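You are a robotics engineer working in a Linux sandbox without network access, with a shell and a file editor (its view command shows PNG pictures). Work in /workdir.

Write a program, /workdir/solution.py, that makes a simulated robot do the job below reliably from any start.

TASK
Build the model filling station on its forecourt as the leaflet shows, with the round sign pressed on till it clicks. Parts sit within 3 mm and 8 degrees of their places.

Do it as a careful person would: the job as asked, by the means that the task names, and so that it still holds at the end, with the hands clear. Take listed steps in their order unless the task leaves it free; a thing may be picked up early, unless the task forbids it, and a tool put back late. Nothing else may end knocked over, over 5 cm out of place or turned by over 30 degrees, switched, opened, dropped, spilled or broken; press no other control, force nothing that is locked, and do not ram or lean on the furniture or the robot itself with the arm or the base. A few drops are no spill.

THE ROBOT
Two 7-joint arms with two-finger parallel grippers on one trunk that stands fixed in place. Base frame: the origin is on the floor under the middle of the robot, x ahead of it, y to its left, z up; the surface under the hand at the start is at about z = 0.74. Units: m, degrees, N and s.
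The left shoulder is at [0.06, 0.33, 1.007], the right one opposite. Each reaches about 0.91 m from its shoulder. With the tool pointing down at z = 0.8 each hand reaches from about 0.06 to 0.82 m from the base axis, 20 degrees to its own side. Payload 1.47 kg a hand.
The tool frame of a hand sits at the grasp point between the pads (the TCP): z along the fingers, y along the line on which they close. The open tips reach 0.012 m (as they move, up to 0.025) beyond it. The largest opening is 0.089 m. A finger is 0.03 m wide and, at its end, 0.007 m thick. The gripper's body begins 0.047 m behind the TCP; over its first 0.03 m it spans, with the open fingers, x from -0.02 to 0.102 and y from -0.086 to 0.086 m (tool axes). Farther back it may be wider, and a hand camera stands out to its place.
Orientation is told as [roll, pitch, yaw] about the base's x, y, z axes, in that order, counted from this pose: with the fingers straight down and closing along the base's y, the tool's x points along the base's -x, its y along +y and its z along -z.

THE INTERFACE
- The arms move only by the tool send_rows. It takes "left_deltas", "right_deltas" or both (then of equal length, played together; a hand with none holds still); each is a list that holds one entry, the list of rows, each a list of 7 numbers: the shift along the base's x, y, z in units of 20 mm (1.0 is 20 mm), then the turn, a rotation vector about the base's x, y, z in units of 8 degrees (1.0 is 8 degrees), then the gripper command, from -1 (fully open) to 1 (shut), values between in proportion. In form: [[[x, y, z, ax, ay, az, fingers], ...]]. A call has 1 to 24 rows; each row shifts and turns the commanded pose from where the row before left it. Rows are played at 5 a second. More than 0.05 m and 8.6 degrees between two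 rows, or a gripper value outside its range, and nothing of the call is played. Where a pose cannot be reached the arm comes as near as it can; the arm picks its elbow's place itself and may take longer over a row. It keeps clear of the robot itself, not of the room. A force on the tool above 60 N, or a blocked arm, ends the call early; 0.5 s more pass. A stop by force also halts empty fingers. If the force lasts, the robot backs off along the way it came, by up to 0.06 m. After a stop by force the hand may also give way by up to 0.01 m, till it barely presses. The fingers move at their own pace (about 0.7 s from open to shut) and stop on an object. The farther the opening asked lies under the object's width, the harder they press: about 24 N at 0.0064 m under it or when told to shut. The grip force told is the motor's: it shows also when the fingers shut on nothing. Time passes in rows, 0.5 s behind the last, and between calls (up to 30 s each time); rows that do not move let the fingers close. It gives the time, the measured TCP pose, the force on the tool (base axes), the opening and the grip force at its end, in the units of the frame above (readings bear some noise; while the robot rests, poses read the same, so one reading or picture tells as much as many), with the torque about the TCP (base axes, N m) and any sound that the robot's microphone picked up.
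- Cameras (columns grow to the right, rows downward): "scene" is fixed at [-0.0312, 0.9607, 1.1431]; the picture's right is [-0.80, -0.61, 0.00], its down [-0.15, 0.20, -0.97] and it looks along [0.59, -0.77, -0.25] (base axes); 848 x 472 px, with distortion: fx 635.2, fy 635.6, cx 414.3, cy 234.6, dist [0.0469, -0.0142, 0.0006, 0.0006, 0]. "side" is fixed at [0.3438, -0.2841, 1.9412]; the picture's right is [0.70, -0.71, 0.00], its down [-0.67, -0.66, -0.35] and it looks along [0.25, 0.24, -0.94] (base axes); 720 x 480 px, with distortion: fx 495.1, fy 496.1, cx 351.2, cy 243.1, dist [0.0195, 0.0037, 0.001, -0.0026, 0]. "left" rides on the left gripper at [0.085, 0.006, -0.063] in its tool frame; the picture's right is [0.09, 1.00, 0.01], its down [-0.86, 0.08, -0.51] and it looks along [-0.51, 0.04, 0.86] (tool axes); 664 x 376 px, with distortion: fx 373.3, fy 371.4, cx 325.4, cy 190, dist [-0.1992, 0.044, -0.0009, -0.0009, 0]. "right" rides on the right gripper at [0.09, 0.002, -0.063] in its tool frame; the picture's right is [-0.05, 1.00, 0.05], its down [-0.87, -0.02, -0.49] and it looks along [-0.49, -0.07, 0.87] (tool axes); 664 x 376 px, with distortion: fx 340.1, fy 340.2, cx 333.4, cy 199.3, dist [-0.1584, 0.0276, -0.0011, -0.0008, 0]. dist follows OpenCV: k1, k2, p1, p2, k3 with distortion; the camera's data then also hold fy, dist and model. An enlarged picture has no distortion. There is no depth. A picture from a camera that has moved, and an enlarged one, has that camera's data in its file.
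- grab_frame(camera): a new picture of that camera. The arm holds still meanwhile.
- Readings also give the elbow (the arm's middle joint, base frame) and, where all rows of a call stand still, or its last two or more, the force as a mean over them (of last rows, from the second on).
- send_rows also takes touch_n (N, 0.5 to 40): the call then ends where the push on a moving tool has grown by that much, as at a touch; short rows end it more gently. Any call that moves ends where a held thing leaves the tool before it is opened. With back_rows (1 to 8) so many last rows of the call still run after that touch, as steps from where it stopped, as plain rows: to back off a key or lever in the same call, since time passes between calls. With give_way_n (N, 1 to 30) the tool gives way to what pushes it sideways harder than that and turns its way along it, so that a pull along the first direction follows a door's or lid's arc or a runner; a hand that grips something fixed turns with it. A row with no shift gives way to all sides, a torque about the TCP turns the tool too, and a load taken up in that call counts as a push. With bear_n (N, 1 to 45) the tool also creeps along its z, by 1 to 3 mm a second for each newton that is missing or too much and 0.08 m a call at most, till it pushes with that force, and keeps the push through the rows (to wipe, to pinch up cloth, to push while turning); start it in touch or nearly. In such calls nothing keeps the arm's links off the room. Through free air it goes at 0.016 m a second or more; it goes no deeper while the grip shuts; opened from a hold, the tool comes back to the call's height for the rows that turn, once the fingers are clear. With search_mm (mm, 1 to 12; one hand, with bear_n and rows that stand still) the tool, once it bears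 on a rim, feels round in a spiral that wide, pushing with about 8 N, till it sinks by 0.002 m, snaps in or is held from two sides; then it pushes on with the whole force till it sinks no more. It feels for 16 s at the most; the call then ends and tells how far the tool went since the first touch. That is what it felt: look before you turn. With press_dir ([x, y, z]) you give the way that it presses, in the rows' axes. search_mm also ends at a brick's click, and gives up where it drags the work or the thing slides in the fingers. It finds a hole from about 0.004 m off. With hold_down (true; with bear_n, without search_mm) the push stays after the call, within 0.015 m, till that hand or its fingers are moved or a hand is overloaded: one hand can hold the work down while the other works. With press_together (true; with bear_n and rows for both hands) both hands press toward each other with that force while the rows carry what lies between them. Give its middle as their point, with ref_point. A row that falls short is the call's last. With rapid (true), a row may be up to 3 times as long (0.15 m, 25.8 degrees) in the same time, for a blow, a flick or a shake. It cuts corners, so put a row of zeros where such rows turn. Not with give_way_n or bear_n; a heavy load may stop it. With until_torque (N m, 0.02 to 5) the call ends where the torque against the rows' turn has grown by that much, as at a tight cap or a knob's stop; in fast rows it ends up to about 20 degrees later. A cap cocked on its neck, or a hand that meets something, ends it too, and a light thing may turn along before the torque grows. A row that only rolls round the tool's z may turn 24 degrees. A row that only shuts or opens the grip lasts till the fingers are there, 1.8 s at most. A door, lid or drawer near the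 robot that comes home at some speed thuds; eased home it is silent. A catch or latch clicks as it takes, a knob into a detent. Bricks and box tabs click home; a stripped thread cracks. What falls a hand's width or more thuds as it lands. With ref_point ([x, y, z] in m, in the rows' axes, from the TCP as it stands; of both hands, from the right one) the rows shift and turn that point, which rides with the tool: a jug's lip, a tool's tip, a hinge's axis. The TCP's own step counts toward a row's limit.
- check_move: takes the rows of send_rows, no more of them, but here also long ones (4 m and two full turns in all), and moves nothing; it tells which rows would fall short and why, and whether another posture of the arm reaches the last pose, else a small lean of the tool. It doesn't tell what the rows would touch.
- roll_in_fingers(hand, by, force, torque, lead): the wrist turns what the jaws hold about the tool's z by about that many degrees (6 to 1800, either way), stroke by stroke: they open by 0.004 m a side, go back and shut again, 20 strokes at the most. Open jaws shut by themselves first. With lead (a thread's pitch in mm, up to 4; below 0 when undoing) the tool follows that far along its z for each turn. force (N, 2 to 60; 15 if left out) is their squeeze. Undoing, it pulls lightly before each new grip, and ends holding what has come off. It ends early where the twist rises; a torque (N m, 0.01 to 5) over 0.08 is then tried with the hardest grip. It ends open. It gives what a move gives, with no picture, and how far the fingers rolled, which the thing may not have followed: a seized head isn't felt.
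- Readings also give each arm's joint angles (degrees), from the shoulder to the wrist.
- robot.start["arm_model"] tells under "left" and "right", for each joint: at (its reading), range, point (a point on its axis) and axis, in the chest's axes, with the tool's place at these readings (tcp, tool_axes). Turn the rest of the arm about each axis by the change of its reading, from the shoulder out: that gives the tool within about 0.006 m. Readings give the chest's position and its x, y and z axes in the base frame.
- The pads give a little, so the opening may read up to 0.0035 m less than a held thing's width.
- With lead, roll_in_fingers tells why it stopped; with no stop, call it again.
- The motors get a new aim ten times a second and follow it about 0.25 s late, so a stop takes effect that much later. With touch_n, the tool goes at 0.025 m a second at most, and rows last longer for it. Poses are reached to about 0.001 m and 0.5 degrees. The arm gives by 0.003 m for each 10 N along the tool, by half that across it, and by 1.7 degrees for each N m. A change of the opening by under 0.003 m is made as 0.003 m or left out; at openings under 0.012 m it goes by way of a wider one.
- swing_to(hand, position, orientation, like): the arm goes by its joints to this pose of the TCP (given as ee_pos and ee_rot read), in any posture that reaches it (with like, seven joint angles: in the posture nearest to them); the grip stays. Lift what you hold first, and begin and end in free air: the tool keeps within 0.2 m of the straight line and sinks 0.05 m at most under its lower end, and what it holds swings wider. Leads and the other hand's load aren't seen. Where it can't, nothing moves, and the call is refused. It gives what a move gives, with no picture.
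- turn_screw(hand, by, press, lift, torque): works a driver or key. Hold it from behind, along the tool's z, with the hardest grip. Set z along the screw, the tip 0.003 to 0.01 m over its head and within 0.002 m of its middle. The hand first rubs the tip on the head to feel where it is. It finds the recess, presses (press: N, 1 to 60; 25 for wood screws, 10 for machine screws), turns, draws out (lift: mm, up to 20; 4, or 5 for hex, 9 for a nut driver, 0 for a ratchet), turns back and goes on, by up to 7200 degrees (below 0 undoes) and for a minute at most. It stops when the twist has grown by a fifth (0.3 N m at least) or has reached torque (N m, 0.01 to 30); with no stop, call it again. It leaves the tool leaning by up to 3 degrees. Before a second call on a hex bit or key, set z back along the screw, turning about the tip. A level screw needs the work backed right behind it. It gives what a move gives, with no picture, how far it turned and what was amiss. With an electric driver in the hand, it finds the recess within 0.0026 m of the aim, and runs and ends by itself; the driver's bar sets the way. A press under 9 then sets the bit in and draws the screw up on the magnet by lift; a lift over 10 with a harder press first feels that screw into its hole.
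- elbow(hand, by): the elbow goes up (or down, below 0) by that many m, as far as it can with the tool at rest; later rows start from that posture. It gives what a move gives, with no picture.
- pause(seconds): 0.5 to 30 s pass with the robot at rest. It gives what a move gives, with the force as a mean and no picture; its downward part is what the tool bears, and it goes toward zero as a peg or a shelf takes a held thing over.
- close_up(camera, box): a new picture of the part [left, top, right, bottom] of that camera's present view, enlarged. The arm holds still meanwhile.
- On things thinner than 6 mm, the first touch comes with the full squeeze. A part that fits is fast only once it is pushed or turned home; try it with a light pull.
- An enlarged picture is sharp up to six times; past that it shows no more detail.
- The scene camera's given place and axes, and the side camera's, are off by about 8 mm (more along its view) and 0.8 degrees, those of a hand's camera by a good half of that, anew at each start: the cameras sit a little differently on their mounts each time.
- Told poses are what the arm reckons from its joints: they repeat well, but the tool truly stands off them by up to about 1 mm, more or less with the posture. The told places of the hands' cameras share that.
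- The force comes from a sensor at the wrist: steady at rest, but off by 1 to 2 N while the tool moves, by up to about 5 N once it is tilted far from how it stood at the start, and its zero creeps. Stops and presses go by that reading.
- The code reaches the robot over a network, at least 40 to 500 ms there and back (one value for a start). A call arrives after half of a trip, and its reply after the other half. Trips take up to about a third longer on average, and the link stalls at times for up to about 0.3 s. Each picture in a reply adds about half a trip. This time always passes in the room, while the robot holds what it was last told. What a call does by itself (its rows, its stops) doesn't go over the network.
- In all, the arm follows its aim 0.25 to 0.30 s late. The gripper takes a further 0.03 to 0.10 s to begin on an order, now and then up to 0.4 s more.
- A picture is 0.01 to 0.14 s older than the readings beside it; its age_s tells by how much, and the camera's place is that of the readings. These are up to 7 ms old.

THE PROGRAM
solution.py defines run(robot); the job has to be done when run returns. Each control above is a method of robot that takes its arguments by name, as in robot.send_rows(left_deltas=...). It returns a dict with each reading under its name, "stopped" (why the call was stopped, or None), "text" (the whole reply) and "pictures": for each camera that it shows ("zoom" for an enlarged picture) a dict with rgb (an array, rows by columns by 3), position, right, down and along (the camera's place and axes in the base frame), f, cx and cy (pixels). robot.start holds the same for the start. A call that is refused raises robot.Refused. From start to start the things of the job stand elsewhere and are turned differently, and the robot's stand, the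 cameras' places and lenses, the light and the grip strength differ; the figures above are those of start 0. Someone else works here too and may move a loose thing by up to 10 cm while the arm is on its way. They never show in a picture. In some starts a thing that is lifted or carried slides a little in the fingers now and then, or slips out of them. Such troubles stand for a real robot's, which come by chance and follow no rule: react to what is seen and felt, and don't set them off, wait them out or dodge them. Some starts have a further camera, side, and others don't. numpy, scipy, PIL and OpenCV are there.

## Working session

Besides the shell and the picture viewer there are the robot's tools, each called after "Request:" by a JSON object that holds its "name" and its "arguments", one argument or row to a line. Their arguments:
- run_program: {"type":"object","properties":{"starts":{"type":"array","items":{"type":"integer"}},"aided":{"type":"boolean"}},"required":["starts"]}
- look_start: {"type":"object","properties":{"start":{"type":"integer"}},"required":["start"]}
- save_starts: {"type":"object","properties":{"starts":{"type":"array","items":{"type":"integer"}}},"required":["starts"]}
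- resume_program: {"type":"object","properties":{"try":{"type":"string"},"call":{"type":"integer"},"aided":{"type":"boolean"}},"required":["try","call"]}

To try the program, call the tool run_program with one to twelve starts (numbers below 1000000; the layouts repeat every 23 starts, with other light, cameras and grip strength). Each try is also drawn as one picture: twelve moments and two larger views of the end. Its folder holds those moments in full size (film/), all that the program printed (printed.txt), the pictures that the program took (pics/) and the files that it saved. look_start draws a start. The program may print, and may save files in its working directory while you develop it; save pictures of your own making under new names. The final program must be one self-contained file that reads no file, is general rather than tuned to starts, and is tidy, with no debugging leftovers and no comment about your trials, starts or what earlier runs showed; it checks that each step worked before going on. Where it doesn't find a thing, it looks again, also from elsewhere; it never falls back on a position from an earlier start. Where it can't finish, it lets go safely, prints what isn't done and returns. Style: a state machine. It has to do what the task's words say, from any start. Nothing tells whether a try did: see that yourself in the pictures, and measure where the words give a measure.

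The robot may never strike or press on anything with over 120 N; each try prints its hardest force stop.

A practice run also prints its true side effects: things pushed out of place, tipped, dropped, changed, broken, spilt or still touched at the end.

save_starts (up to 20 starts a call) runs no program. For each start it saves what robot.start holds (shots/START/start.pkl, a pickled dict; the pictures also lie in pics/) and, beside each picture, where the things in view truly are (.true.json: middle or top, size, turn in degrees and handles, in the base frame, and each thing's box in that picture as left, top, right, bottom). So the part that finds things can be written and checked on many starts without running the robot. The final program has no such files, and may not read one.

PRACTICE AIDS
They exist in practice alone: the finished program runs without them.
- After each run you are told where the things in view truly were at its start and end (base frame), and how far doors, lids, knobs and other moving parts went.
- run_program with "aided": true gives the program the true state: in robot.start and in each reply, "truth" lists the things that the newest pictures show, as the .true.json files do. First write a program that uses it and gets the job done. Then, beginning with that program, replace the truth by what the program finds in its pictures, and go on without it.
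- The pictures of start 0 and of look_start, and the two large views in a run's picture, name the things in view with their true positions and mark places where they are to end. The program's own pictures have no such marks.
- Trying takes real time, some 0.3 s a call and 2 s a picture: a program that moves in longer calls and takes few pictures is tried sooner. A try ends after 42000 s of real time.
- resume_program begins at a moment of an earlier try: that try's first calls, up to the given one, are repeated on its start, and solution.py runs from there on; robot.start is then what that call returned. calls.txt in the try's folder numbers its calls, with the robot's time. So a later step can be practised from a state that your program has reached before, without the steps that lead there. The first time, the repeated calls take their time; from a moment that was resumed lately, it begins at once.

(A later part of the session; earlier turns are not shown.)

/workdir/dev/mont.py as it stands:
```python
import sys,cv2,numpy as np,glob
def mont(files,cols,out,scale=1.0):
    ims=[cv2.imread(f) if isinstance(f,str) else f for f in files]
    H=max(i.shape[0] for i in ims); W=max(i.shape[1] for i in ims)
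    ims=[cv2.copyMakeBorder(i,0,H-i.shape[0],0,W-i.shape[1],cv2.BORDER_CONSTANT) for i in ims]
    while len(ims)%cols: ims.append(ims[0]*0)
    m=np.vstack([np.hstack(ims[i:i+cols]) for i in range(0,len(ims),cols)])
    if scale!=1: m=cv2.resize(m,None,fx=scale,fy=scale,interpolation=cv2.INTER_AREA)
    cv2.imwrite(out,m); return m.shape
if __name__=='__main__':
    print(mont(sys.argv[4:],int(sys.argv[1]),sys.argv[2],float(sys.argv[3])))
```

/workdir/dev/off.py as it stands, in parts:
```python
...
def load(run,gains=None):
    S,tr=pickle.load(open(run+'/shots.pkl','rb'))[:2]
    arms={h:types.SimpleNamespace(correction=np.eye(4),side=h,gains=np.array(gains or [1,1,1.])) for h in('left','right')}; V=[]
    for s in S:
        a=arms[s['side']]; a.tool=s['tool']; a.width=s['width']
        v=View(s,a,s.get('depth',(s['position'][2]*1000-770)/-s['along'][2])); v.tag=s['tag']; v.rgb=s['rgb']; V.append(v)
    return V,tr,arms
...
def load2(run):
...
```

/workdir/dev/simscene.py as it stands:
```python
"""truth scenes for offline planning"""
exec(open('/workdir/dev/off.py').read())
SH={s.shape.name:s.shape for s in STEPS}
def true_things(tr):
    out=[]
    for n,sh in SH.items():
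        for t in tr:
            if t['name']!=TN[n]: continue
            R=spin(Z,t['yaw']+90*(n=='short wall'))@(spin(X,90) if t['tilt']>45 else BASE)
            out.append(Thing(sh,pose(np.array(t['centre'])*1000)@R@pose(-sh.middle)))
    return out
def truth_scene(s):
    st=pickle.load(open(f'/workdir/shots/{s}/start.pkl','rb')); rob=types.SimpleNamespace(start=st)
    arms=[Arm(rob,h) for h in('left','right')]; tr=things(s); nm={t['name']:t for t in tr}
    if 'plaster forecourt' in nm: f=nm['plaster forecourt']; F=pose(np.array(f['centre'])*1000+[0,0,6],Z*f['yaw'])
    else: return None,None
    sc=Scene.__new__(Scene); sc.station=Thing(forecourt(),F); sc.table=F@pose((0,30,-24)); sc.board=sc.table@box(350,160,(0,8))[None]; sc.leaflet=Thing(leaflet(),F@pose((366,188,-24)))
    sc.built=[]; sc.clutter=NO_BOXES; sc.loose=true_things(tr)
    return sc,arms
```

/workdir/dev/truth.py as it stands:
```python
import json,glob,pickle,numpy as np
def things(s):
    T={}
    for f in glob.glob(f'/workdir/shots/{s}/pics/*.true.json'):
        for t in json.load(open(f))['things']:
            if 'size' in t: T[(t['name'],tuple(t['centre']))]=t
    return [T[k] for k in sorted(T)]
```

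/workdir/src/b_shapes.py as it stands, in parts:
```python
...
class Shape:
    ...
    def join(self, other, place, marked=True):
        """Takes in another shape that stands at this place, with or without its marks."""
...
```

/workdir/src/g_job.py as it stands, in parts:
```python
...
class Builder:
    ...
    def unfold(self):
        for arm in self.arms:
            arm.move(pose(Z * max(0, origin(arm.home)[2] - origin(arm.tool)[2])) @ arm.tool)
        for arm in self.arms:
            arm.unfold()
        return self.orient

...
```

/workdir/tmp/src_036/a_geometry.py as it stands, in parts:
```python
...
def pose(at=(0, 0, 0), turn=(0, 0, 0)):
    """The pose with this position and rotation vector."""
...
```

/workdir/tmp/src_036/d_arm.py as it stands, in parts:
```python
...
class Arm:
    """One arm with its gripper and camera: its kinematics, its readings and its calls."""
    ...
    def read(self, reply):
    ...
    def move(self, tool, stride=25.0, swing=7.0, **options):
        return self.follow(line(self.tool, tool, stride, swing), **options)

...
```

View /workdir/tmp/m.png

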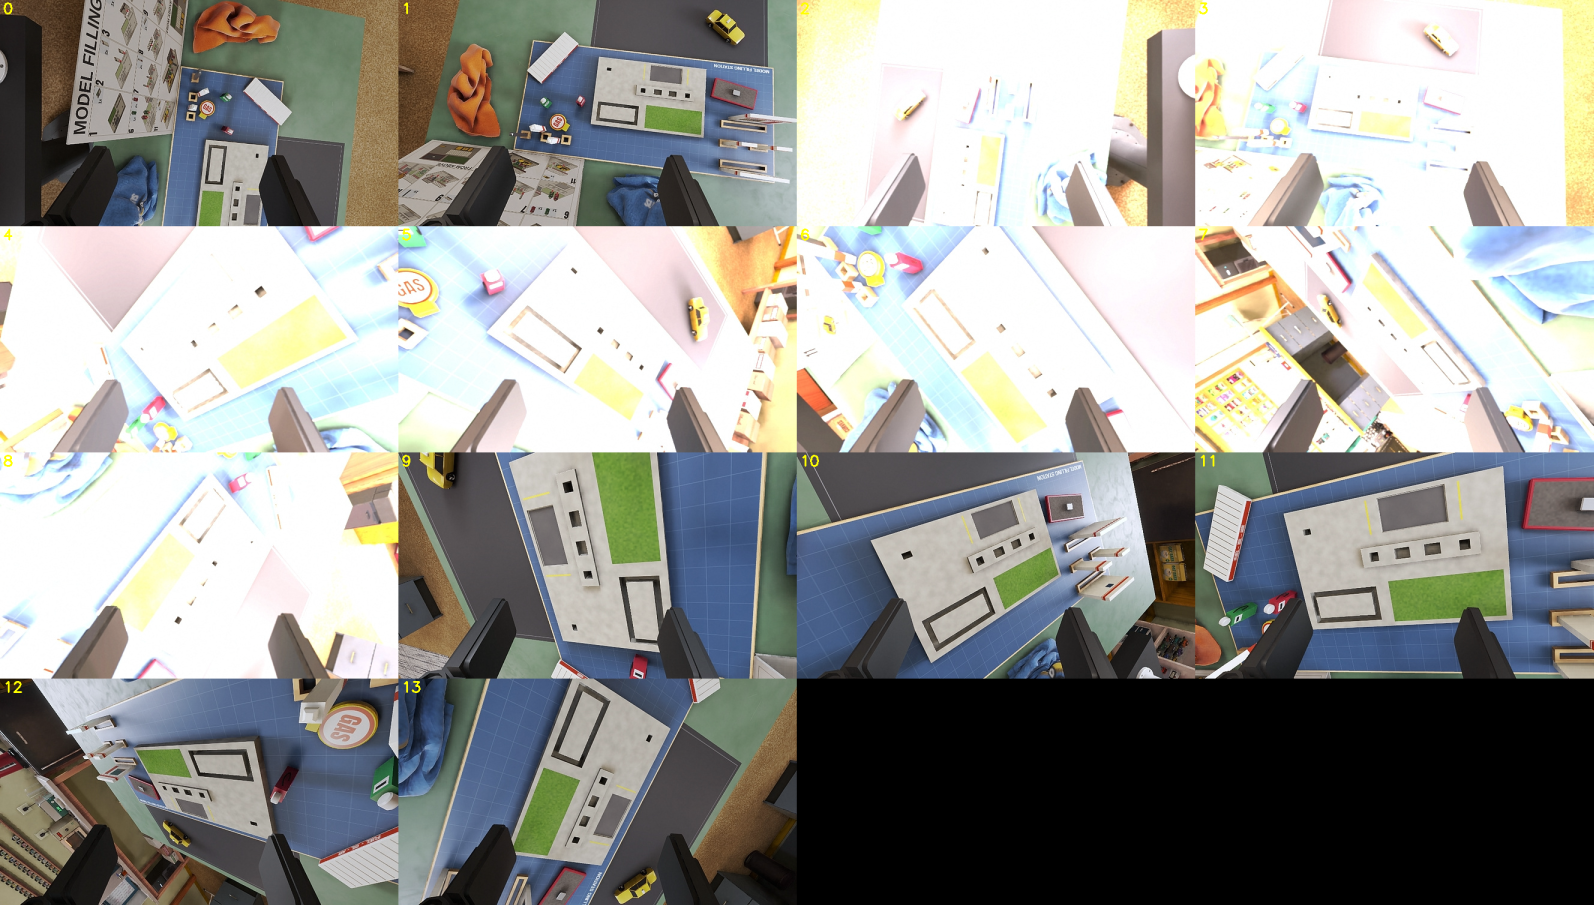

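```bash
cd /workdir && export OMP_NUM_THREADS=1 && ls runs/039_start88/pics | head -20; ls runs/039_start88/pics | wc -l; cat > tmp/e1.py <<'E'
exec(open('/workdir/dev/off.py').read())
V,S,tr,calls,start=load2('039_start88')
print(start.keys())
for i,s in enumerate(S): print(i,s['side'],s['tag'],s['rgb'].mean().round(),(s['rgb'].min(-1)>250).mean().round(2),end=' | ')
P=start.get('pictures')
if P:
    ims=[]
    for k,p in P.items():
        print(k,{a:b for a,b in p.items() if a!='rgb'})
        im=p['rgb']; ims.append(im[...,::-1].copy())
    mont(ims,2,'/workdir/tmp/m.png',1.0)
E
python3 tmp/e1.py; ls shots | wc -l
```

```text
000_left.json
000_left.png
000_right.json
000_right.png
000_scene.json
000_scene.png
000_side.json
000_side.png
011_zoom.json
011_zoom.png
015_zoom.json
015_zoom.png
021_zoom.json
021_zoom.png
025_zoom.json
025_zoom.png
027_zoom.json
027_zoom.png
030_zoom.json
030_zoom.png
156
dict_keys(['stopped', 'text', 'time_s', 'left_ee_pos', 'left_ee_rot', 'left_force', 'left_ft_torque', 'left_grip_width', 'left_finger_force', 'left_joint angles', 'left_elbow', 'right_ee_pos', 'right_ee_rot', 'right_force', 'right_ft_torque', 'right_grip_width', 'right_finger_force', 'right_joint angles', 'right_elbow', 'chest position', 'chest axes', 'truth', 'arm_model', 'pictures'])
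0 left orient 98.0 0.0 | 1 left orient 113.0 0.0 | 2 right orient 231.0 0.53 | 3 right orient 241.0 0.6 | 4 right calibrate 239.0 0.49 | 5 right calibrate 232.0 0.39 | 6 right calibrate 235.0 0.5 | 7 right calibrate 223.0 0.39 | 8 right calibrate 238.0 0.63 | 9 left calibrate 112.0 0.0 | 10 left calibrate 115.0 0.0 | 11 left calibrate 120.0 0.0 | 12 left calibrate 106.0 0.0 | 13 left calibrate 98.0 0.0 | 14 left orient 96.0 0.0 | 15 left orient 109.0 0.0 | 16 right orient 226.0 0.44 | 17 right orient 239.0 0.56 | 18 right calibrate 243.0 0.55 | 19 right calibrate 233.0 0.42 | 20 right calibrate 229.0 0.56 | 21 right calibrate 238.0 0.54 | 22 right calibrate 235.0 0.51 | 23 left calibrate 110.0 0.0 | 24 left calibrate 113.0 0.0 | 25 left calibrate 122.0 0.0 | 26 left calibrate 98.0 0.0 | 27 left calibrate 100.0 0.0 | 28 left orient 95.0 0.0 | 29 left orient 118.0 0.0 | 30 right orient 228.0 0.47 | 31 right orient 234.0 0.5 | 32 left orient 102.0 0.0 | 33 left orient 109.0 0.0 | 34 right orient 217.0 0.39 | 35 right orient 237.0 0.51 | 36 right calibrate 230.0 0.43 | 37 right calibrate 224.0 0.45 | 38 right calibrate 230.0 0.35 | 39 right calibrate 222.0 0.38 | 40 right calibrate 232.0 0.45 | 41 left calibrate 108.0 0.0 | 42 left calibrate 106.0 0.0 | 43 left calibrate 92.0 0.0 | 44 left calibrate 107.0 0.0 | 45 left calibrate 118.0 0.0 | 46 left orient 101.0 0.0 | 47 left orient 119.0 0.0 | 48 right orient 225.0 0.45 | 49 right orient 241.0 0.6 | 50 right calibrate 238.0 0.46 | 51 right calibrate 236.0 0.51 | 52 right calibrate 225.0 0.35 | 53 right calibrate 220.0 0.42 | 54 right calibrate 233.0 0.44 | 55 left calibrate 119.0 0.0 | 56 left calibrate 96.0 0.0 | 57 left calibrate 110.0 0.0 | 58 left calibrate 112.0 0.0 | 59 left calibrate 104.0 0.0 | 60 left orient 101.0 0.0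 | 61 left orient 110.0 0.0 | 62 right orient 227.0 0.46 | 63 right orient 239.0 0.56 | 64 right calibrate 233.0 0.45 | 65 right calibrate 236.0 0.57 | 66 right calibrate 233.0 0.36 | 67 right calibrate 231.0 0.4 | 68 right calibrate 221.0 0.34 | 69 left calibrate 105.0 0.0 | 70 left calibrate 108.0 0.0 | 71 left calibrate 111.0 0.0 | 72 left calibrate 113.0 0.0 | 73 left calibrate 113.0 0.0 | left {'position': array([0.3143, 0.2289, 1.149 ]), 'right': array([-0.0297,  0.9988, -0.0379]), 'down': array([0.8348, 0.0458, 0.5486]), 'along': array([ 0.5497, -0.0154, -0.8352]), 'f': 378.9, 'cx': 325.8, 'cy': 183.2, 'fy': 378.9, 'dist': array([-0.176 ,  0.0443,  0.0005,  0.0002,  0.    ]), 'model': 'radial', 'age_s': 0.035}
right {'position': array([ 0.3656, -0.6628,  1.124 ]), 'right': array([-0.0363,  0.9992, -0.014 ]), 'down': array([0.8457, 0.0381, 0.5321]), 'along': array([ 0.5323,  0.0074, -0.8465]), 'f': 348.4, 'cx': 345.3, 'cy': 189.2, 'fy': 349.1, 'dist': array([-0.1777,  0.0493, -0.0018, -0.0012,  0.    ]), 'model': 'radial', 'age_s': 0.044}
75
```

View /workdir/tmp/m.png

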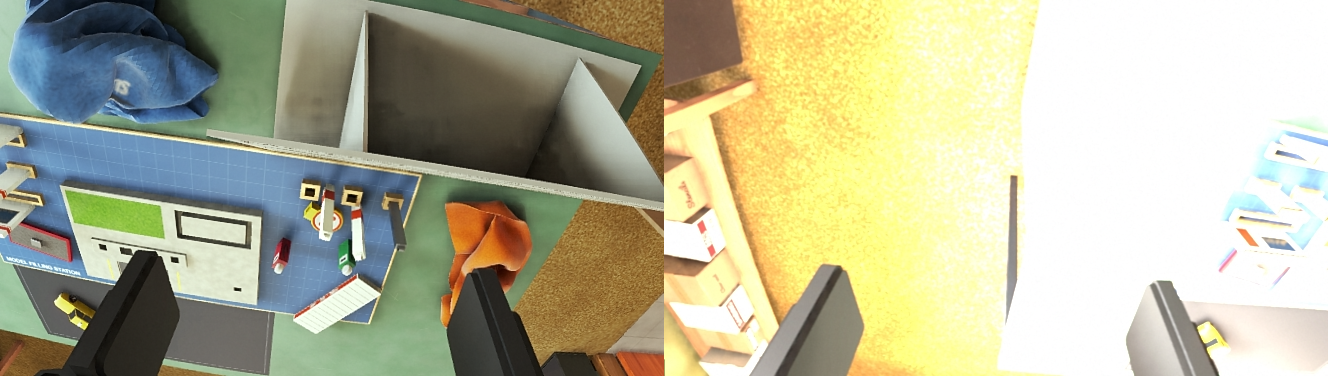

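```bash
cd /workdir && export OMP_NUM_THREADS=1 && cat > tmp/e2.py <<'E'
import glob,cv2,numpy as np,re
rows={}
for d in glob.glob('/workdir/shots/*')+glob.glob('/workdir/runs/*_start*'):
    n=int(re.findall(r'\d+',d)[-1]); r=[]
    for c in ('left','right','scene','side'):
        f=glob.glob(d+f'/pics/000_{c}.png')
        if f:
            im=cv2.imread(f[0]); r.append((int(np.median(im)),round(float((im.min(-1)>245).mean()),2)))
        else: r.append(None)
    if r[0]: rows[n]=r
for n in sorted(rows,key=lambda n:(n%23,n)): 
    r=rows[n]; print(n%23,n,' '.join(f"{a[0]}/{a[1]}" if a else '-' for a in r),end=' | ')
print(len(rows))
E
python3 tmp/e2.py
```

```text
0 0 134/0.0 121/0.0 131/0.0 115/0.0 | 0 23 130/0.0 124/0.0 141/0.0 136/0.01 | 0 46 141/0.0 117/0.0 136/0.0 117/0.0 | 0 69 104/0.0 91/0.0 132/0.0 109/0.01 | 0 2300 140/0.0 141/0.0 154/0.0 134/0.03 | 1 1 173/0.0 163/0.0 135/0.0 144/0.02 | 1 24 161/0.0 144/0.0 164/0.01 135/0.0 | 1 47 129/0.0 121/0.0 129/0.0 135/0.05 | 1 2301 117/0.0 106/0.0 104/0.0 89/0.0 | 2 2 92/0.0 120/0.01 124/0.0 106/0.01 | 2 25 102/0.0 119/0.0 129/0.0 105/0.03 | 2 48 159/0.0 133/0.0 154/0.0 146/0.02 | 2 71 126/0.0 135/0.01 146/0.03 111/0.0 | 2 140 157/0.0 140/0.0 124/0.0 125/0.02 | 2 2302 122/0.0 134/0.0 138/0.0 123/0.01 | 3 3 153/0.0 123/0.0 128/0.0 147/0.02 | 3 26 131/0.01 134/0.0 166/0.02 130/0.0 | 3 2303 123/0.0 142/0.0 143/0.0 101/0.0 | 4 4 125/0.0 114/0.0 120/0.0 105/0.0 | 4 27 115/0.0 120/0.0 126/0.0 115/0.0 | 4 50 123/0.0 119/0.0 122/0.0 134/0.0 | 4 73 89/0.0 94/0.0 100/0.0 91/0.0 | 4 2304 91/0.0 120/0.0 118/0.0 119/0.0 | 4 2327 132/0.0 131/0.0 123/0.0 126/0.0 | 4 2350 122/0.0 142/0.0 149/0.0 131/0.0 | 4 2373 105/0.0 116/0.0 117/0.01 110/0.0 | 5 5 120/0.0 130/0.0 145/0.0 115/0.0 | 5 28 102/0.0 87/0.0 114/0.0 96/0.0 | 5 2305 110/0.0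 130/0.0 121/0.0 113/0.0 | 6 6 101/0.0 97/0.0 125/0.0 92/0.0 | 6 29 175/0.19 141/0.0 128/0.0 115/0.0 | 6 52 116/0.0 128/0.0 130/0.0 158/0.03 | 6 2306 119/0.0 116/0.0 119/0.0 125/0.0 | 7 7 111/0.0 126/0.0 121/0.01 93/0.0 | 7 30 125/0.0 119/0.0 136/0.0 121/0.0 | 7 53 125/0.0 129/0.0 135/0.0 190/0.12 | 7 2307 150/0.02 137/0.0 149/0.0 128/0.0 | 7 2330 135/0.0 168/0.01 146/0.0 146/0.0 | 7 2353 89/0.0 105/0.0 114/0.0 85/0.0 | 7 2376 108/0.0 101/0.0 120/0.0 113/0.0 | 8 8 153/0.0 142/0.03 147/0.0 133/0.0 | 8 31 113/0.0 106/0.0 99/0.0 94/0.0 | 8 2308 121/0.0 124/0.0 132/0.0 119/0.01 | 9 9 109/0.0 146/0.0 158/0.0 142/0.0 | 9 32 91/0.0 99/0.0 126/0.01 113/0.0 | 9 2309 144/0.02 132/0.0 125/0.0 113/0.0 | 9 2332 119/0.0 133/0.0 116/0.0 127/0.01 | 9 2355 122/0.0 129/0.0 133/0.0 123/0.0 | 9 2378 122/0.0 137/0.0 133/0.0 123/0.0 | 10 10 120/0.0 116/0.0 124/0.0 101/0.0 | 10 33 140/0.0 114/0.0 132/0.0 110/0.0 | 10 56 127/0.0 124/0.0 135/0.0 133/0.04 | 10 102 159/0.01 126/0.0 137/0.0 147/0.01 | 10 2310 107/0.0 97/0.0 125/0.0 105/0.0 | 11 11 115/0.0 89/0.0 134/0.05 109/0.0 | 11 34 129/0.01 129/0.0 142/0.0 118/0.0 | 11 2311 103/0.0 101/0.0 101/0.0 111/0.0 | 12 12 128/0.0 120/0.0 117/0.0 97/0.0 | 12 35 141/0.0 119/0.0 129/0.0 122/0.08 | 12 58 123/0.01 112/0.0 119/0.0 106/0.01 | 12 2312 102/0.0 123/0.0 132/0.0 110/0.0 | 13 13 117/0.0 134/0.02 130/0.0 114/0.05 | 13 59 112/0.0 111/0.0 133/0.01 102/0.0 | 13 2313 109/0.0 119/0.01 119/0.0 99/0.0 | 14 14 126/0.0 129/0.0 155/0.0 129/0.0 | 14 37 145/0.0 147/0.0 166/0.0 160/0.06 | 14 2314 118/0.0 122/0.0 133/0.0 119/0.0 | 15 15 162/0.0 135/0.0 143/0.0 123/0.0 | 15 61 153/0.0 108/0.0 116/0.0 111/0.01 | 15 2315 121/0.0 152/0.01 138/0.0 126/0.02 | 16 16 129/0.0 134/0.0 151/0.01 113/0.0 | 16 62 116/0.0 104/0.0 128/0.02 94/0.01 | 16 2316 121/0.0 101/0.0 119/0.0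 106/0.0 | 17 17 99/0.0 111/0.0 120/0.0 94/0.0 | 17 63 139/0.0 131/0.01 143/0.04 105/0.0 | 17 2317 146/0.0 120/0.0 156/0.02 122/0.0 | 18 18 121/0.0 131/0.0 151/0.0 112/0.0 | 18 41 157/0.01 159/0.01 147/0.0 133/0.0 | 18 2318 149/0.0 128/0.0 143/0.0 126/0.0 | 18 2341 111/0.0 113/0.0 113/0.0 107/0.0 | 18 2364 113/0.0 192/0.09 151/0.0 126/0.0 | 19 19 123/0.0 135/0.0 125/0.0 143/0.0 | 19 65 106/0.0 114/0.0 102/0.0 95/0.0 | 19 88 112/0.0 254/0.4 112/0.0 91/0.0 | 19 2319 134/0.0 135/0.0 132/0.0 129/0.0 | 19 2342 98/0.0 118/0.0 112/0.0 108/0.0 | 19 2365 113/0.0 116/0.0 123/0.0 130/0.0 | 19 2388 134/0.01 143/0.0 149/0.01 160/0.02 | 20 20 124/0.0 119/0.0 127/0.0 118/0.03 | 20 66 112/0.0 133/0.0 123/0.01 99/0.0 | 20 2320 146/0.01 113/0.0 123/0.02 117/0.0 | 21 21 82/0.0 95/0.0 94/0.0 98/0.0 | 21 67 107/0.0 114/0.0 124/0.0 120/0.02 | 21 2321 134/0.0 135/0.0 139/0.0 112/0.0 | 22 22 133/0.0 132/0.01 139/0.0 131/0.0 | 22 68 112/0.0 113/0.01 103/0.0 92/0.0 | 22 2322 167/0.0 157/0.0 169/0.01 151/0.0 | 22 2345 105/0.01 119/0.0 120/0.0 96/0.0 | 22 2368 101/0.0 135/0.0 100/0.0 115/0.0 | 22 2391 124/0.0 142/0.0 141/0.0 137/0.0 | 100
```

```bash
cd /workdir && cat dev/build.py && cat dev/hook.py && cat dev/sum.sh dev/lg.sh dev/st.py
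```

```text
"""build.py [final] [stop=expr] [resume=path]"""
import sys,glob,re
src=''.join(open(f).read() for f in sorted(glob.glob('/workdir/src/*.py')))
o=dict(a.split('=',1) if '=' in a else (a,1) for a in sys.argv[1:])
if 'final' not in o:
    g=open('/workdir/src/g_job.py').read()
    states=[n for n in re.findall(r'    def (\w+)\(self\):',g) if re.search(r'self\.%s\b(?!\()'%n,g) and '@property\n    def %s('%n not in g]
    src+=f"\nSTATES={states}\nRESUME={o.get('resume')!r}\nSTOP=lambda s,name:{o.get('stop','False')}\n"+open('/workdir/dev/hook.py').read()
    if 'extra' in o: src+=open(o['extra']).read()
open('/workdir/solution.py','w').write(src); compile(src,'s','exec'); print(len(src.splitlines()),'lines')


# ============================ dev hooks
import pickle,time,traceback,os,sys
np.set_printoptions(suppress=True,linewidth=200)
LOG=open('log.txt','w'); SHOTS=[]; TRUTH={}; NOW=['',0,None]; T0=time.time()
def log(*a): print(*a,file=LOG,flush=True)
def r1(x,n=1): return np.round(x,n).tolist()
def pp(P): return f"{r1(origin(P))} {r1(Rotation.from_matrix(P[:3,:3]).as_euler('xyz',degrees=True))}"
class Spy:
    def __init__(s,r): s.r=r; s.start=r.start; s.Refused=r.Refused; s.t=0; s.truth(r.start)
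    def truth(s,rep):
        new=[t for t in rep.get('truth') or [] if 'size' in t]
        for t in new:
            same=[k for k in TRUTH if k[0]==t['name']]; cap=2 if t['name'] in('short shop wall','canopy column') else 1
            c=np.array(t['centre']); near=sorted(same,key=lambda k:norm(np.array(TRUTH[k]['centre'])-c))
            key=near[0] if near and (len(same)>=cap or norm(np.array(TRUTH[near[0]]['centre'])-c)<.011) else (t['name'],len(same))
            TRUTH[key]=t
    def __getattr__(s,n):
        def f(**k):
            try: rep=getattr(s.r,n)(**k)
            except s.Refused as e: log('   REFUSED',n,r1(k.get('like',0)),str(e)[:200]); raise
            NOW[1]+=1; s.t=rep.get('time_s',s.t); s.truth(rep); h='left' if 'left_deltas' in k or k.get('hand')=='left' else 'right'
            if n!='close_up':
                ex=[l for l in rep['text'].split('\n') if not l.startswith(('left_','right_','chest','time_s','stopped','truth','left joints','right joints')) and l.strip()]
                B=NOW[2]; off=''
                if B and B.plan and len(B.plan.arm.load) and B.plan.arm.side==h and NOW[0] not in('take','bring'):
                    B.plan.arm.read(rep); G=B.scene.goal(B.plan.step); off=f"off {r1(B.offset())} {r1(turn_of(inv(G)@B.carried))} F {r1(np.array(rep[h+'_force'])@G[:3,:3])}"
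                if NOW[0]=='press': off=f"off {r1(np.array(rep[h+'_ee_pos'])*1000)} F {rep[h+'_force']}"
                if n=='swing_to': off=f"dj {np.abs(np.array(rep[h+'_joint angles'])-k['like']).max():.0f} dp {1000*norm(np.array(rep[h+'_ee_pos'])-k['position']):.1f}"
                log(f"   #{NOW[1]} t{s.t} {n} {h[0]}",len(k.get(h+'_deltas',[[]])[0]),{a:b for a,b in k.items() if a.endswith('_n')} or '',off or f"F {rep[h+'_force']}",'w',round(rep[h+'_grip_width']*1000,1),(rep['stopped'] or '')[:110],str(ex)[:200] if ex else '')
            return rep
        return f
_vi=View.__init__
def vi(s,p,arm,depth):
    _vi(s,p,arm,depth); s.n=len(SHOTS); B=NOW[2]
    SHOTS.append(dict(p,rgb=cv2.imencode('.jpg',p['rgb'],[cv2.IMWRITE_JPEG_QUALITY,95,cv2.IMWRITE_JPEG_SAMPLING_FACTOR,cv2.IMWRITE_JPEG_SAMPLING_FACTOR_444])[1],side=arm.side,tool=arm.tool,width=arm.width,joints=arm.joints,tag=NOW[0],depth=depth,correction=arm.correction,offset=arm.offset,gains=arm.gains,call=NOW[1],truth=list(TRUTH.values())))
    log(f'   picture {s.n} {arm.side}')
View.__init__=vi
_loc=locate
def locate(shape,guess,views,slack,others,pivot=None):
    s,P=_loc(shape,guess,views,slack,others,pivot)
    if NOW[0] in('approach','aim','check','inspect','press') or sys._getframe(1).f_code.co_name in('examine','relocate'):
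        d=pose(carry(guess,shape.middle)[0]) if pivot is None else pivot; d=inv(d)@P@inv(guess)@d
        log(f'   locate {shape.name} {[v.n for v in views]} {s:.2f} {pp(d)}'); CALLS.append((NOW[0],shape.name,[st.shape.name for st in NOW[2].scene.built],guess,[(v.n,v.told) for v in views],slack,others,pivot,s,P))
    return s,P
_rec=reconcile
def reconcile(items,views):
    R=_rec(items,views); log('   reconcile',*[pp(inv(i[4])@P@inv(i[1])@i[4]) for i,P in zip(items,R)]); return R
CALLS=[]
_rev=Scene.review
def rev(s,views,wanted=()):
    old=list(s.loose); t0=time.time(); _rev(s,views,wanted)
    log(f'   review {time.time()-t0:.0f}s missing',[m.name for m in s.missing()],*[f'\n     {t.shape.name} {t.score:.2f} {pp(t.place)}' for t in s.loose if t not in old])
Scene.review=rev
def wrap(name):
    f=getattr(Builder,name)
    def g(s):
        NOW[0]=name; NOW[2]=s; log(f'== {name} call {NOW[1]} real {time.time()-T0:.0f}')
        if name in('choose','approach','bring','aim','press','inspect','recover','survey'):
            rs=[a.robot for a in s.arms]; pl=s.planner; rb=s.robot; s.robot=None; s.planner=None
            for a in s.arms: a.robot=None
            os.makedirs('st',exist_ok=True); dump((name,s,STEPS),f'st/{NOW[1]}.pkl')
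            for a in s.arms: a.robot=rb
            s.robot=rb; s.planner=pl
        if STOP(s,name): return None
        try: nxt=f(s)
        except Exception as e:
            log('!!',repr(e))
            if not isinstance(e,(Trouble,s.robot.Refused)): log(traceback.format_exc()); print('BUG',traceback.format_exc()[-300:])
            raise
        if name=='choose' and nxt==s.approach:
            p=s.plan; tl=lambda P:round(angle_between((P@p.grasp)[:3,2],-Z))
            log(f"   PLAN {p.step.shape.name} {p.arm.side} w{p.width} tilt {tl(p.thing.place)}/{tl(s.scene.goal(p.step))} {pp(p.grasp)} {'' if p.step in STEPS else 'STAGE'}")
        if name in('calibrate','survey'): log('   offsets',r1(s.arms[0].offset)); log('   cal',[pp(a.correction) for a in s.arms],pp(s.scene.station.place),'leaflet',pp(inv(s.scene.station.place)@s.scene.leaflet.place))
        return nxt
    g.__name__=name; setattr(Builder,name,g)
class Pk(pickle.Pickler):
    def persistent_id(s,o): return o.__name__ if isinstance(o,type) and o.__name__ in('Builder','Arm','Scene','Thing','Shape','Step','Plan') else None
def flat(o,memo):
    if id(o) in memo: return memo[id(o)]
    n=type(o).__name__
    if n=='Step' and o in STEPS: return ('@step',STEPS.index(o))
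    if n=='Shape': return ('@shape',o.name)
    if n in('Builder','Arm','Scene','Thing','Step','Plan'):
        r=memo[id(o)]={'@':n}; r.update({k:flat(v,memo) for k,v in vars(o).items() if k not in('optics','overview','close_views','unfold','first_views')})
        if n=='Arm': r['optics']={**o.optics,'rgb':np.zeros(o.optics['rgb'].shape[:2]+(0,))}
        return r
    if isinstance(o,list): return [flat(x,memo) for x in o]
    if isinstance(o,dict): return {'@':'dict','items':[(flat(k,memo),flat(v,memo)) for k,v in o.items()]}
    return o
def dump(x,f): pickle.dump((x[0],flat(x[1],{})),open(f,'wb'))
def unflat(o,memo):
    if isinstance(o,tuple) and len(o)==2 and isinstance(o[0],str) and o[0][0]=='@':
        return STEPS[o[1]] if o[0]=='@step' else {**{s.shape.name:s.shape for s in STEPS},'forecourt':forecourt(),'leaflet':leaflet()}[o[1]]
    if isinstance(o,list): return [unflat(x,memo) for x in o]
    if isinstance(o,dict) and '@' in o:
        if id(o) in memo: return memo[id(o)]
        if o['@']=='dict': return {unflat(k,memo):unflat(v,memo) for k,v in o['items']}
        c=globals()[o['@']]; r=memo[id(o)]=c.__new__(c); r.__dict__.update({k:unflat(v,memo) for k,v in o.items() if k!='@'}); return r
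    return o
def restore(f,robot=None,planner=True):
    name,o=pickle.load(open(f,'rb')); B=unflat(o,{}); B.robot=robot
    for a in B.arms: a.robot=robot
    for k,v in dict(station_doubted=False,presses=0,doubted=np.full(3,np.inf)).items(): vars(B).setdefault(k,v)
    vars(B).pop('clicked',0)
    for a in B.arms: vars(a).setdefault('heard_click',False); vars(a).setdefault('offset',0*Z)
    B.scene.first_views=[]; vars(B.scene).setdefault("attempts",[]); B.overview=[]; B.scene.set_built(B.scene.built); B.planner=planner and Planner(B.arms,B.scene); return name,B
for _n in STATES: wrap(_n)
def run(robot):
    spy=Spy(robot); B=None
    try:
        if RESUME:
            name,B=restore(RESUME,spy); NOW[1]=int(os.path.basename(RESUME)[:-4]); B.unfold=getattr(B,name)
        else: B=Builder(spy)
        B.run()
    except Exception: print(traceback.format_exc()[-900:]); log(traceback.format_exc())
    finally:
        pickle.dump((SHOTS,list(TRUTH.values()),CALLS,{k:v for k,v in robot.start.items() if k!='pictures'}|{'pictures':{h:robot.start['pictures'][h] for h in('left','right') if h in robot.start.get('pictures',{})}}),open('shots.pkl','wb'))
        if B and B.scene:
            F=B.scene.station.place; print('goals',*[f"{st.shape.name[:7]} {','.join('%.0f'%x for x in Thing(st.shape,F@st.goal).middle)};" for st in [STEPS[i] for i in (3,2,0,1,4,5,6,7,8,9,10,12,11)]],'F',r1(origin(F)))
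        print(f'robot {spy.t:.0f} s real {time.time()-T0:.0f} s calls {NOW[1]} pics {len(SHOTS)} MB {__import__("resource").getrusage(0).ru_maxrss//1000}')
#!/bin/bash
# sum.sh run : unusual events per start
for d in /workdir/runs/$(printf %03d $1)_start*; do echo -n "${d##*_}: "; awk '/PLAN/{p=$2} /^== (missed|find_st|inspect|straighten)/{printf "%s@%s(%s) ",$2,$4,p} /STAGE/{printf "stage(%s) ",$2} /^!!/{printf "!!(%s) ",p}' $d/log.txt; echo; done
#!/bin/bash
# lg.sh run start [from-pattern] : compact log
f=$(printf "/workdir/runs/%03d_start%s/log.txt" $1 $2)
awk -v a=${3:-0} -v b=${4:-99999} '/^== /{st=$2; c=$4} c>=a&&c<=b{ if($0~/swing_to/&&$0!~/REFUSED/&&NF<=11)next; if($0~/^   picture/)next; if($0~/^== /){printf "[%s %s]",$2,$4; nl=1; next}; if($0~/send_rows/&&$0!~/off/&&NF<=11&&st!="press")next; if($0~/^     /)next; sub(/send_rows /,""); sub(/ t[0-9.]+ /," "); gsub(/, /,","); gsub(/\x27/,""); sub(/^ +/," "); print substr($0,1,175)}' $f
"""state(run,start,call) -> name, Builder (offline)"""
import sys,os,glob,re,time
sys.path.insert(0,'/workdir/dev')
exec(open('/workdir/dev/simscene.py').read())
_h=open('/workdir/dev/hook.py').read()
exec(_h[_h.index('def unflat'):_h.index('for _n in STATES')])
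def state(run,start,call): return restore(f'/workdir/runs/{run:03d}_start{start}/st/{call}.pkl')
```

```bash
cd /workdir && cat > tmp/x_probe.py <<'E'

def run(robot):
    def st(tag,rep):
        for k,p in rep.get('pictures',{}).items(): print(tag,k,int(np.median(p['rgb'])),round(float((p['rgb'].min(-1)>245).mean()),2))
    st('start',robot.start)
    st('grab',robot.grab_frame(camera='right'))
    robot.pause(seconds=10)
    for i in range(4): st('grab',robot.grab_frame(camera='right'))
    st('zoom',robot.close_up(camera='right',box=[400,50,520,150]))
    st('zoom',robot.close_up(camera='right',box=[540,130,660,270]))
    a=Arm(robot,'right'); a.move(pose(Z*100)@a.tool); a.unfold()
    for i in range(3): st('grab',robot.grab_frame(camera='right'))
    print(robot.grab_frame(camera='right')['text'][:600])
E
python3 dev/build.py extra=tmp/x_probe.py
```

```text
2161 lines
```

Request:
{"name": "run_program", "arguments": {
  "starts": [88],
  "aided": true
}}

```text
start 88: the program ran to its end; ended at 18 s after 15 calls; force stops 0; side effects: none; picture: runs/040_start88/film.png
truly, at the start (base frame, m): shop front middle [0.646, -0.295, 0.779], turned -96.0 degrees; long shop wall middle [0.511, -0.258, 0.779], turned -98.0 degrees; short shop wall middle [0.574, -0.311, 0.779], turned -6.0 degrees; short shop wall middle [0.584, -0.231, 0.779], turned -7.0 degrees; shop roof middle [0.72, -0.258, 0.751], turned -108.0 degrees; red fuel pump middle [0.693, 0.164, 0.771], turned -30.0 degrees; green fuel pump middle [0.689, 0.256, 0.771], turned 139.0 degrees; canopy column middle [0.591, 0.227, 0.792], turned 164.0 degrees; canopy column middle [0.619, 0.266, 0.792], turned 111.0 degrees; station canopy middle [0.824, 0.246, 0.747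], turned -41.0 degrees; sign pole middle [0.604, 0.312, 0.791], turned -97.0 degrees; model taxi middle [0.919, -0.254, 0.75], turned -136.0 degrees; round sign middle [0.636, 0.222, 0.748], turned 149.0 degrees; model filling station leaflet middle [0.469, 0.373, 0.866], turned 83.0 degrees; club t-shirt middle [0.412, -0.022, 0.77], its own corners (two of the hem, then the upper outer ends) [[0.427, 0.058, 0.735], [0.436, -0.024, 0.735], [0.314, -0.029, 0.737], [0.486, 0.03, 0.738]], the middle of its top edge [0.35, -0.108, 0.735], 17% lying open
truly, at the end (base frame, m): shop front middle [0.646, -0.295, 0.779], turned -96.0 degrees; long shop wall middle [0.511, -0.258, 0.779], turned -98.0 degrees; short shop wall middle [0.574, -0.311, 0.779], turned -6.0 degrees; short shop wall middle [0.584, -0.231, 0.779], turned -7.0 degrees; shop roof middle [0.72, -0.258, 0.751], turned -108.0 degrees; red fuel pump middle [0.693, 0.164, 0.771], turned -30.0 degrees; green fuel pump middle [0.689, 0.256, 0.771], turned 139.0 degrees; canopy column middle [0.591, 0.227, 0.792], turned 164.0 degrees; canopy column middle [0.619, 0.266, 0.792], turned 111.0 degrees; station canopy middle [0.824, 0.246, 0.747], turned -41.0 degrees; sign pole middle [0.604, 0.312, 0.791], turned -97.0 degrees; model taxi middle [0.919, -0.254, 0.75], turned -136.0 degrees; round sign middle [0.636, 0.222, 0.748], turned 149.0 degrees; model filling station leaflet middle [0.469, 0.373, 0.866], turned 83.0 degrees; club t-shirt middle [0.412, -0.022, 0.77], its own corners (two of the hem, then the upper outer ends) [[0.427, 0.058, 0.735], [0.436, -0.024, 0.735], [0.314, -0.029, 0.737], [0.486, 0.03, 0.738]], the middle of its top edge [0.35, -0.108, 0.735], 17% lying open
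start scene 112 0.0
start right 254 0.4
start left 112 0.0
start side 91 0.0
grab right 254 0.39
grab right 254 0.4
grab right 254 0.39
grab right 254 0.41
grab right 254 0.41
zoom zoom 255 1.0
zoom zoom 255 0.69
grab right 200 0.24
grab right 195 0.24
grab right 222 0.26
taken
```

```bash
cd /workdir && export OMP_NUM_THREADS=1 && cat > tmp/e3.py <<'E'
import glob,cv2,numpy as np,re,pickle
seen=set()
for d in sorted(glob.glob('/workdir/runs/*_start*'))[::-1]:
    n=int(re.findall(r'\d+',d)[-1])
    if n in seen: continue
    try: S=pickle.load(open(d+'/shots.pkl','rb'))[0]
    except Exception: continue
    out=[]
    for side in('left','right'):
        r=[]
        for tag in('orient','calibrate'):
            ims=[s['rgb'] if s['rgb'].ndim==3 else cv2.imdecode(s['rgb'],1) for s in S if isinstance(s,dict) and s.get('side')==side and s.get('tag')==tag][:5]
            if ims: a=np.concatenate([i.reshape(-1,3) for i in ims]); r.append(f"{np.median(a):.0f}/{(a.min(-1)>240).mean():.2f}")
        out.append(' '.join(r))
    if out[0]: seen.add(n); print(d.split('/')[-1],' ; '.join(out))
E
python3 tmp/e3.py
```

```text
039_start88 97/0.00 100/0.00 ; 254/0.60 254/0.57
039_start73 97/0.00 89/0.00 ; 103/0.00 85/0.00
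039_start68 105/0.00 105/0.00 ; 102/0.00 98/0.00
039_start67 108/0.00 93/0.00 ; 110/0.00 112/0.00
039_start66 115/0.00 102/0.00 ; 114/0.00 105/0.00
036_start65 115/0.00 116/0.00 ; 105/0.00 110/0.00
036_start59 121/0.00 99/0.00 ; 121/0.01 108/0.00
036_start56 141/0.00 137/0.01 ; 143/0.01 131/0.00
036_start50 135/0.04 124/0.00 ; 132/0.00 113/0.00
036_start47 128/0.00 127/0.00 ; 125/0.00 137/0.00
035_start63 127/0.00 121/0.00 ; 117/0.00 116/0.01
035_start62 117/0.00 123/0.00 ; 99/0.00 108/0.00
035_start61 140/0.02 129/0.01 ; 129/0.00 107/0.00
035_start58 132/0.02 118/0.01 ; 120/0.00 106/0.00
035_start52 132/0.00 131/0.00 ; 122/0.00 118/0.00
034_start53 125/0.00 113/0.00 ; 126/0.00 112/0.00
034_start48 156/0.01 134/0.01 ; 153/0.02 133/0.01
034_start41 174/0.08 147/0.03 ; 175/0.05 145/0.02
034_start37 153/0.00 137/0.01 ; 161/0.02 152/0.03
034_start35 132/0.00 135/0.00 ; 124/0.00 120/0.00
034_start29 165/0.05 163/0.06 ; 129/0.00 117/0.00
033_start34 133/0.01 119/0.00 ; 133/0.00 128/0.00
033_start32 110/0.00 107/0.00 ; 105/0.00 108/0.00
033_start31 108/0.00 105/0.00 ; 109/0.00 103/0.00
032_start30 110/0.00 106/0.00 ; 115/0.00 113/0.00
032_start28 111/0.00 105/0.00 ; 91/0.00 85/0.00
032_start27 127/0.00 127/0.00 ; 117/0.00 113/0.00
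032_start26 145/0.01 150/0.01 ; 130/0.00 155/0.00
032_start25 98/0.00 ; 119/0.00
032_start24 142/0.00 139/0.00 ; 135/0.00 134/0.00
031_start10 112/0.00 106/0.00 ; 124/0.00 116/0.00
029_start13 124/0.00 107/0.00 ; 149/0.04 128/0.01
029_start0 123/0.00 121/0.00 ; 125/0.00 128/0.00
024_start5 130/0.00 130/0.00 ; 136/0.01 139/0.01
023_start7 106/0.00 ; 121/0.00 113/0.00
023_start3 143/0.00 126/0.00 ; 114/0.00 109/0.00
023_start21 95/0.00 93/0.00 ; 95/0.00 90/0.00
023_start2 112/0.00 103/0.00 ; 116/0.00 117/0.01
023_start19 147/0.00 138/0.00 ; 134/0.00 114/0.00
023_start18 123/0.00 115/0.00 ; 147/0.04 124/0.00
023_start1 153/0.00 138/0.00 ; 158/0.00 144/0.01
022_start4 121/0.00 ; 115/0.00 110/0.00
```

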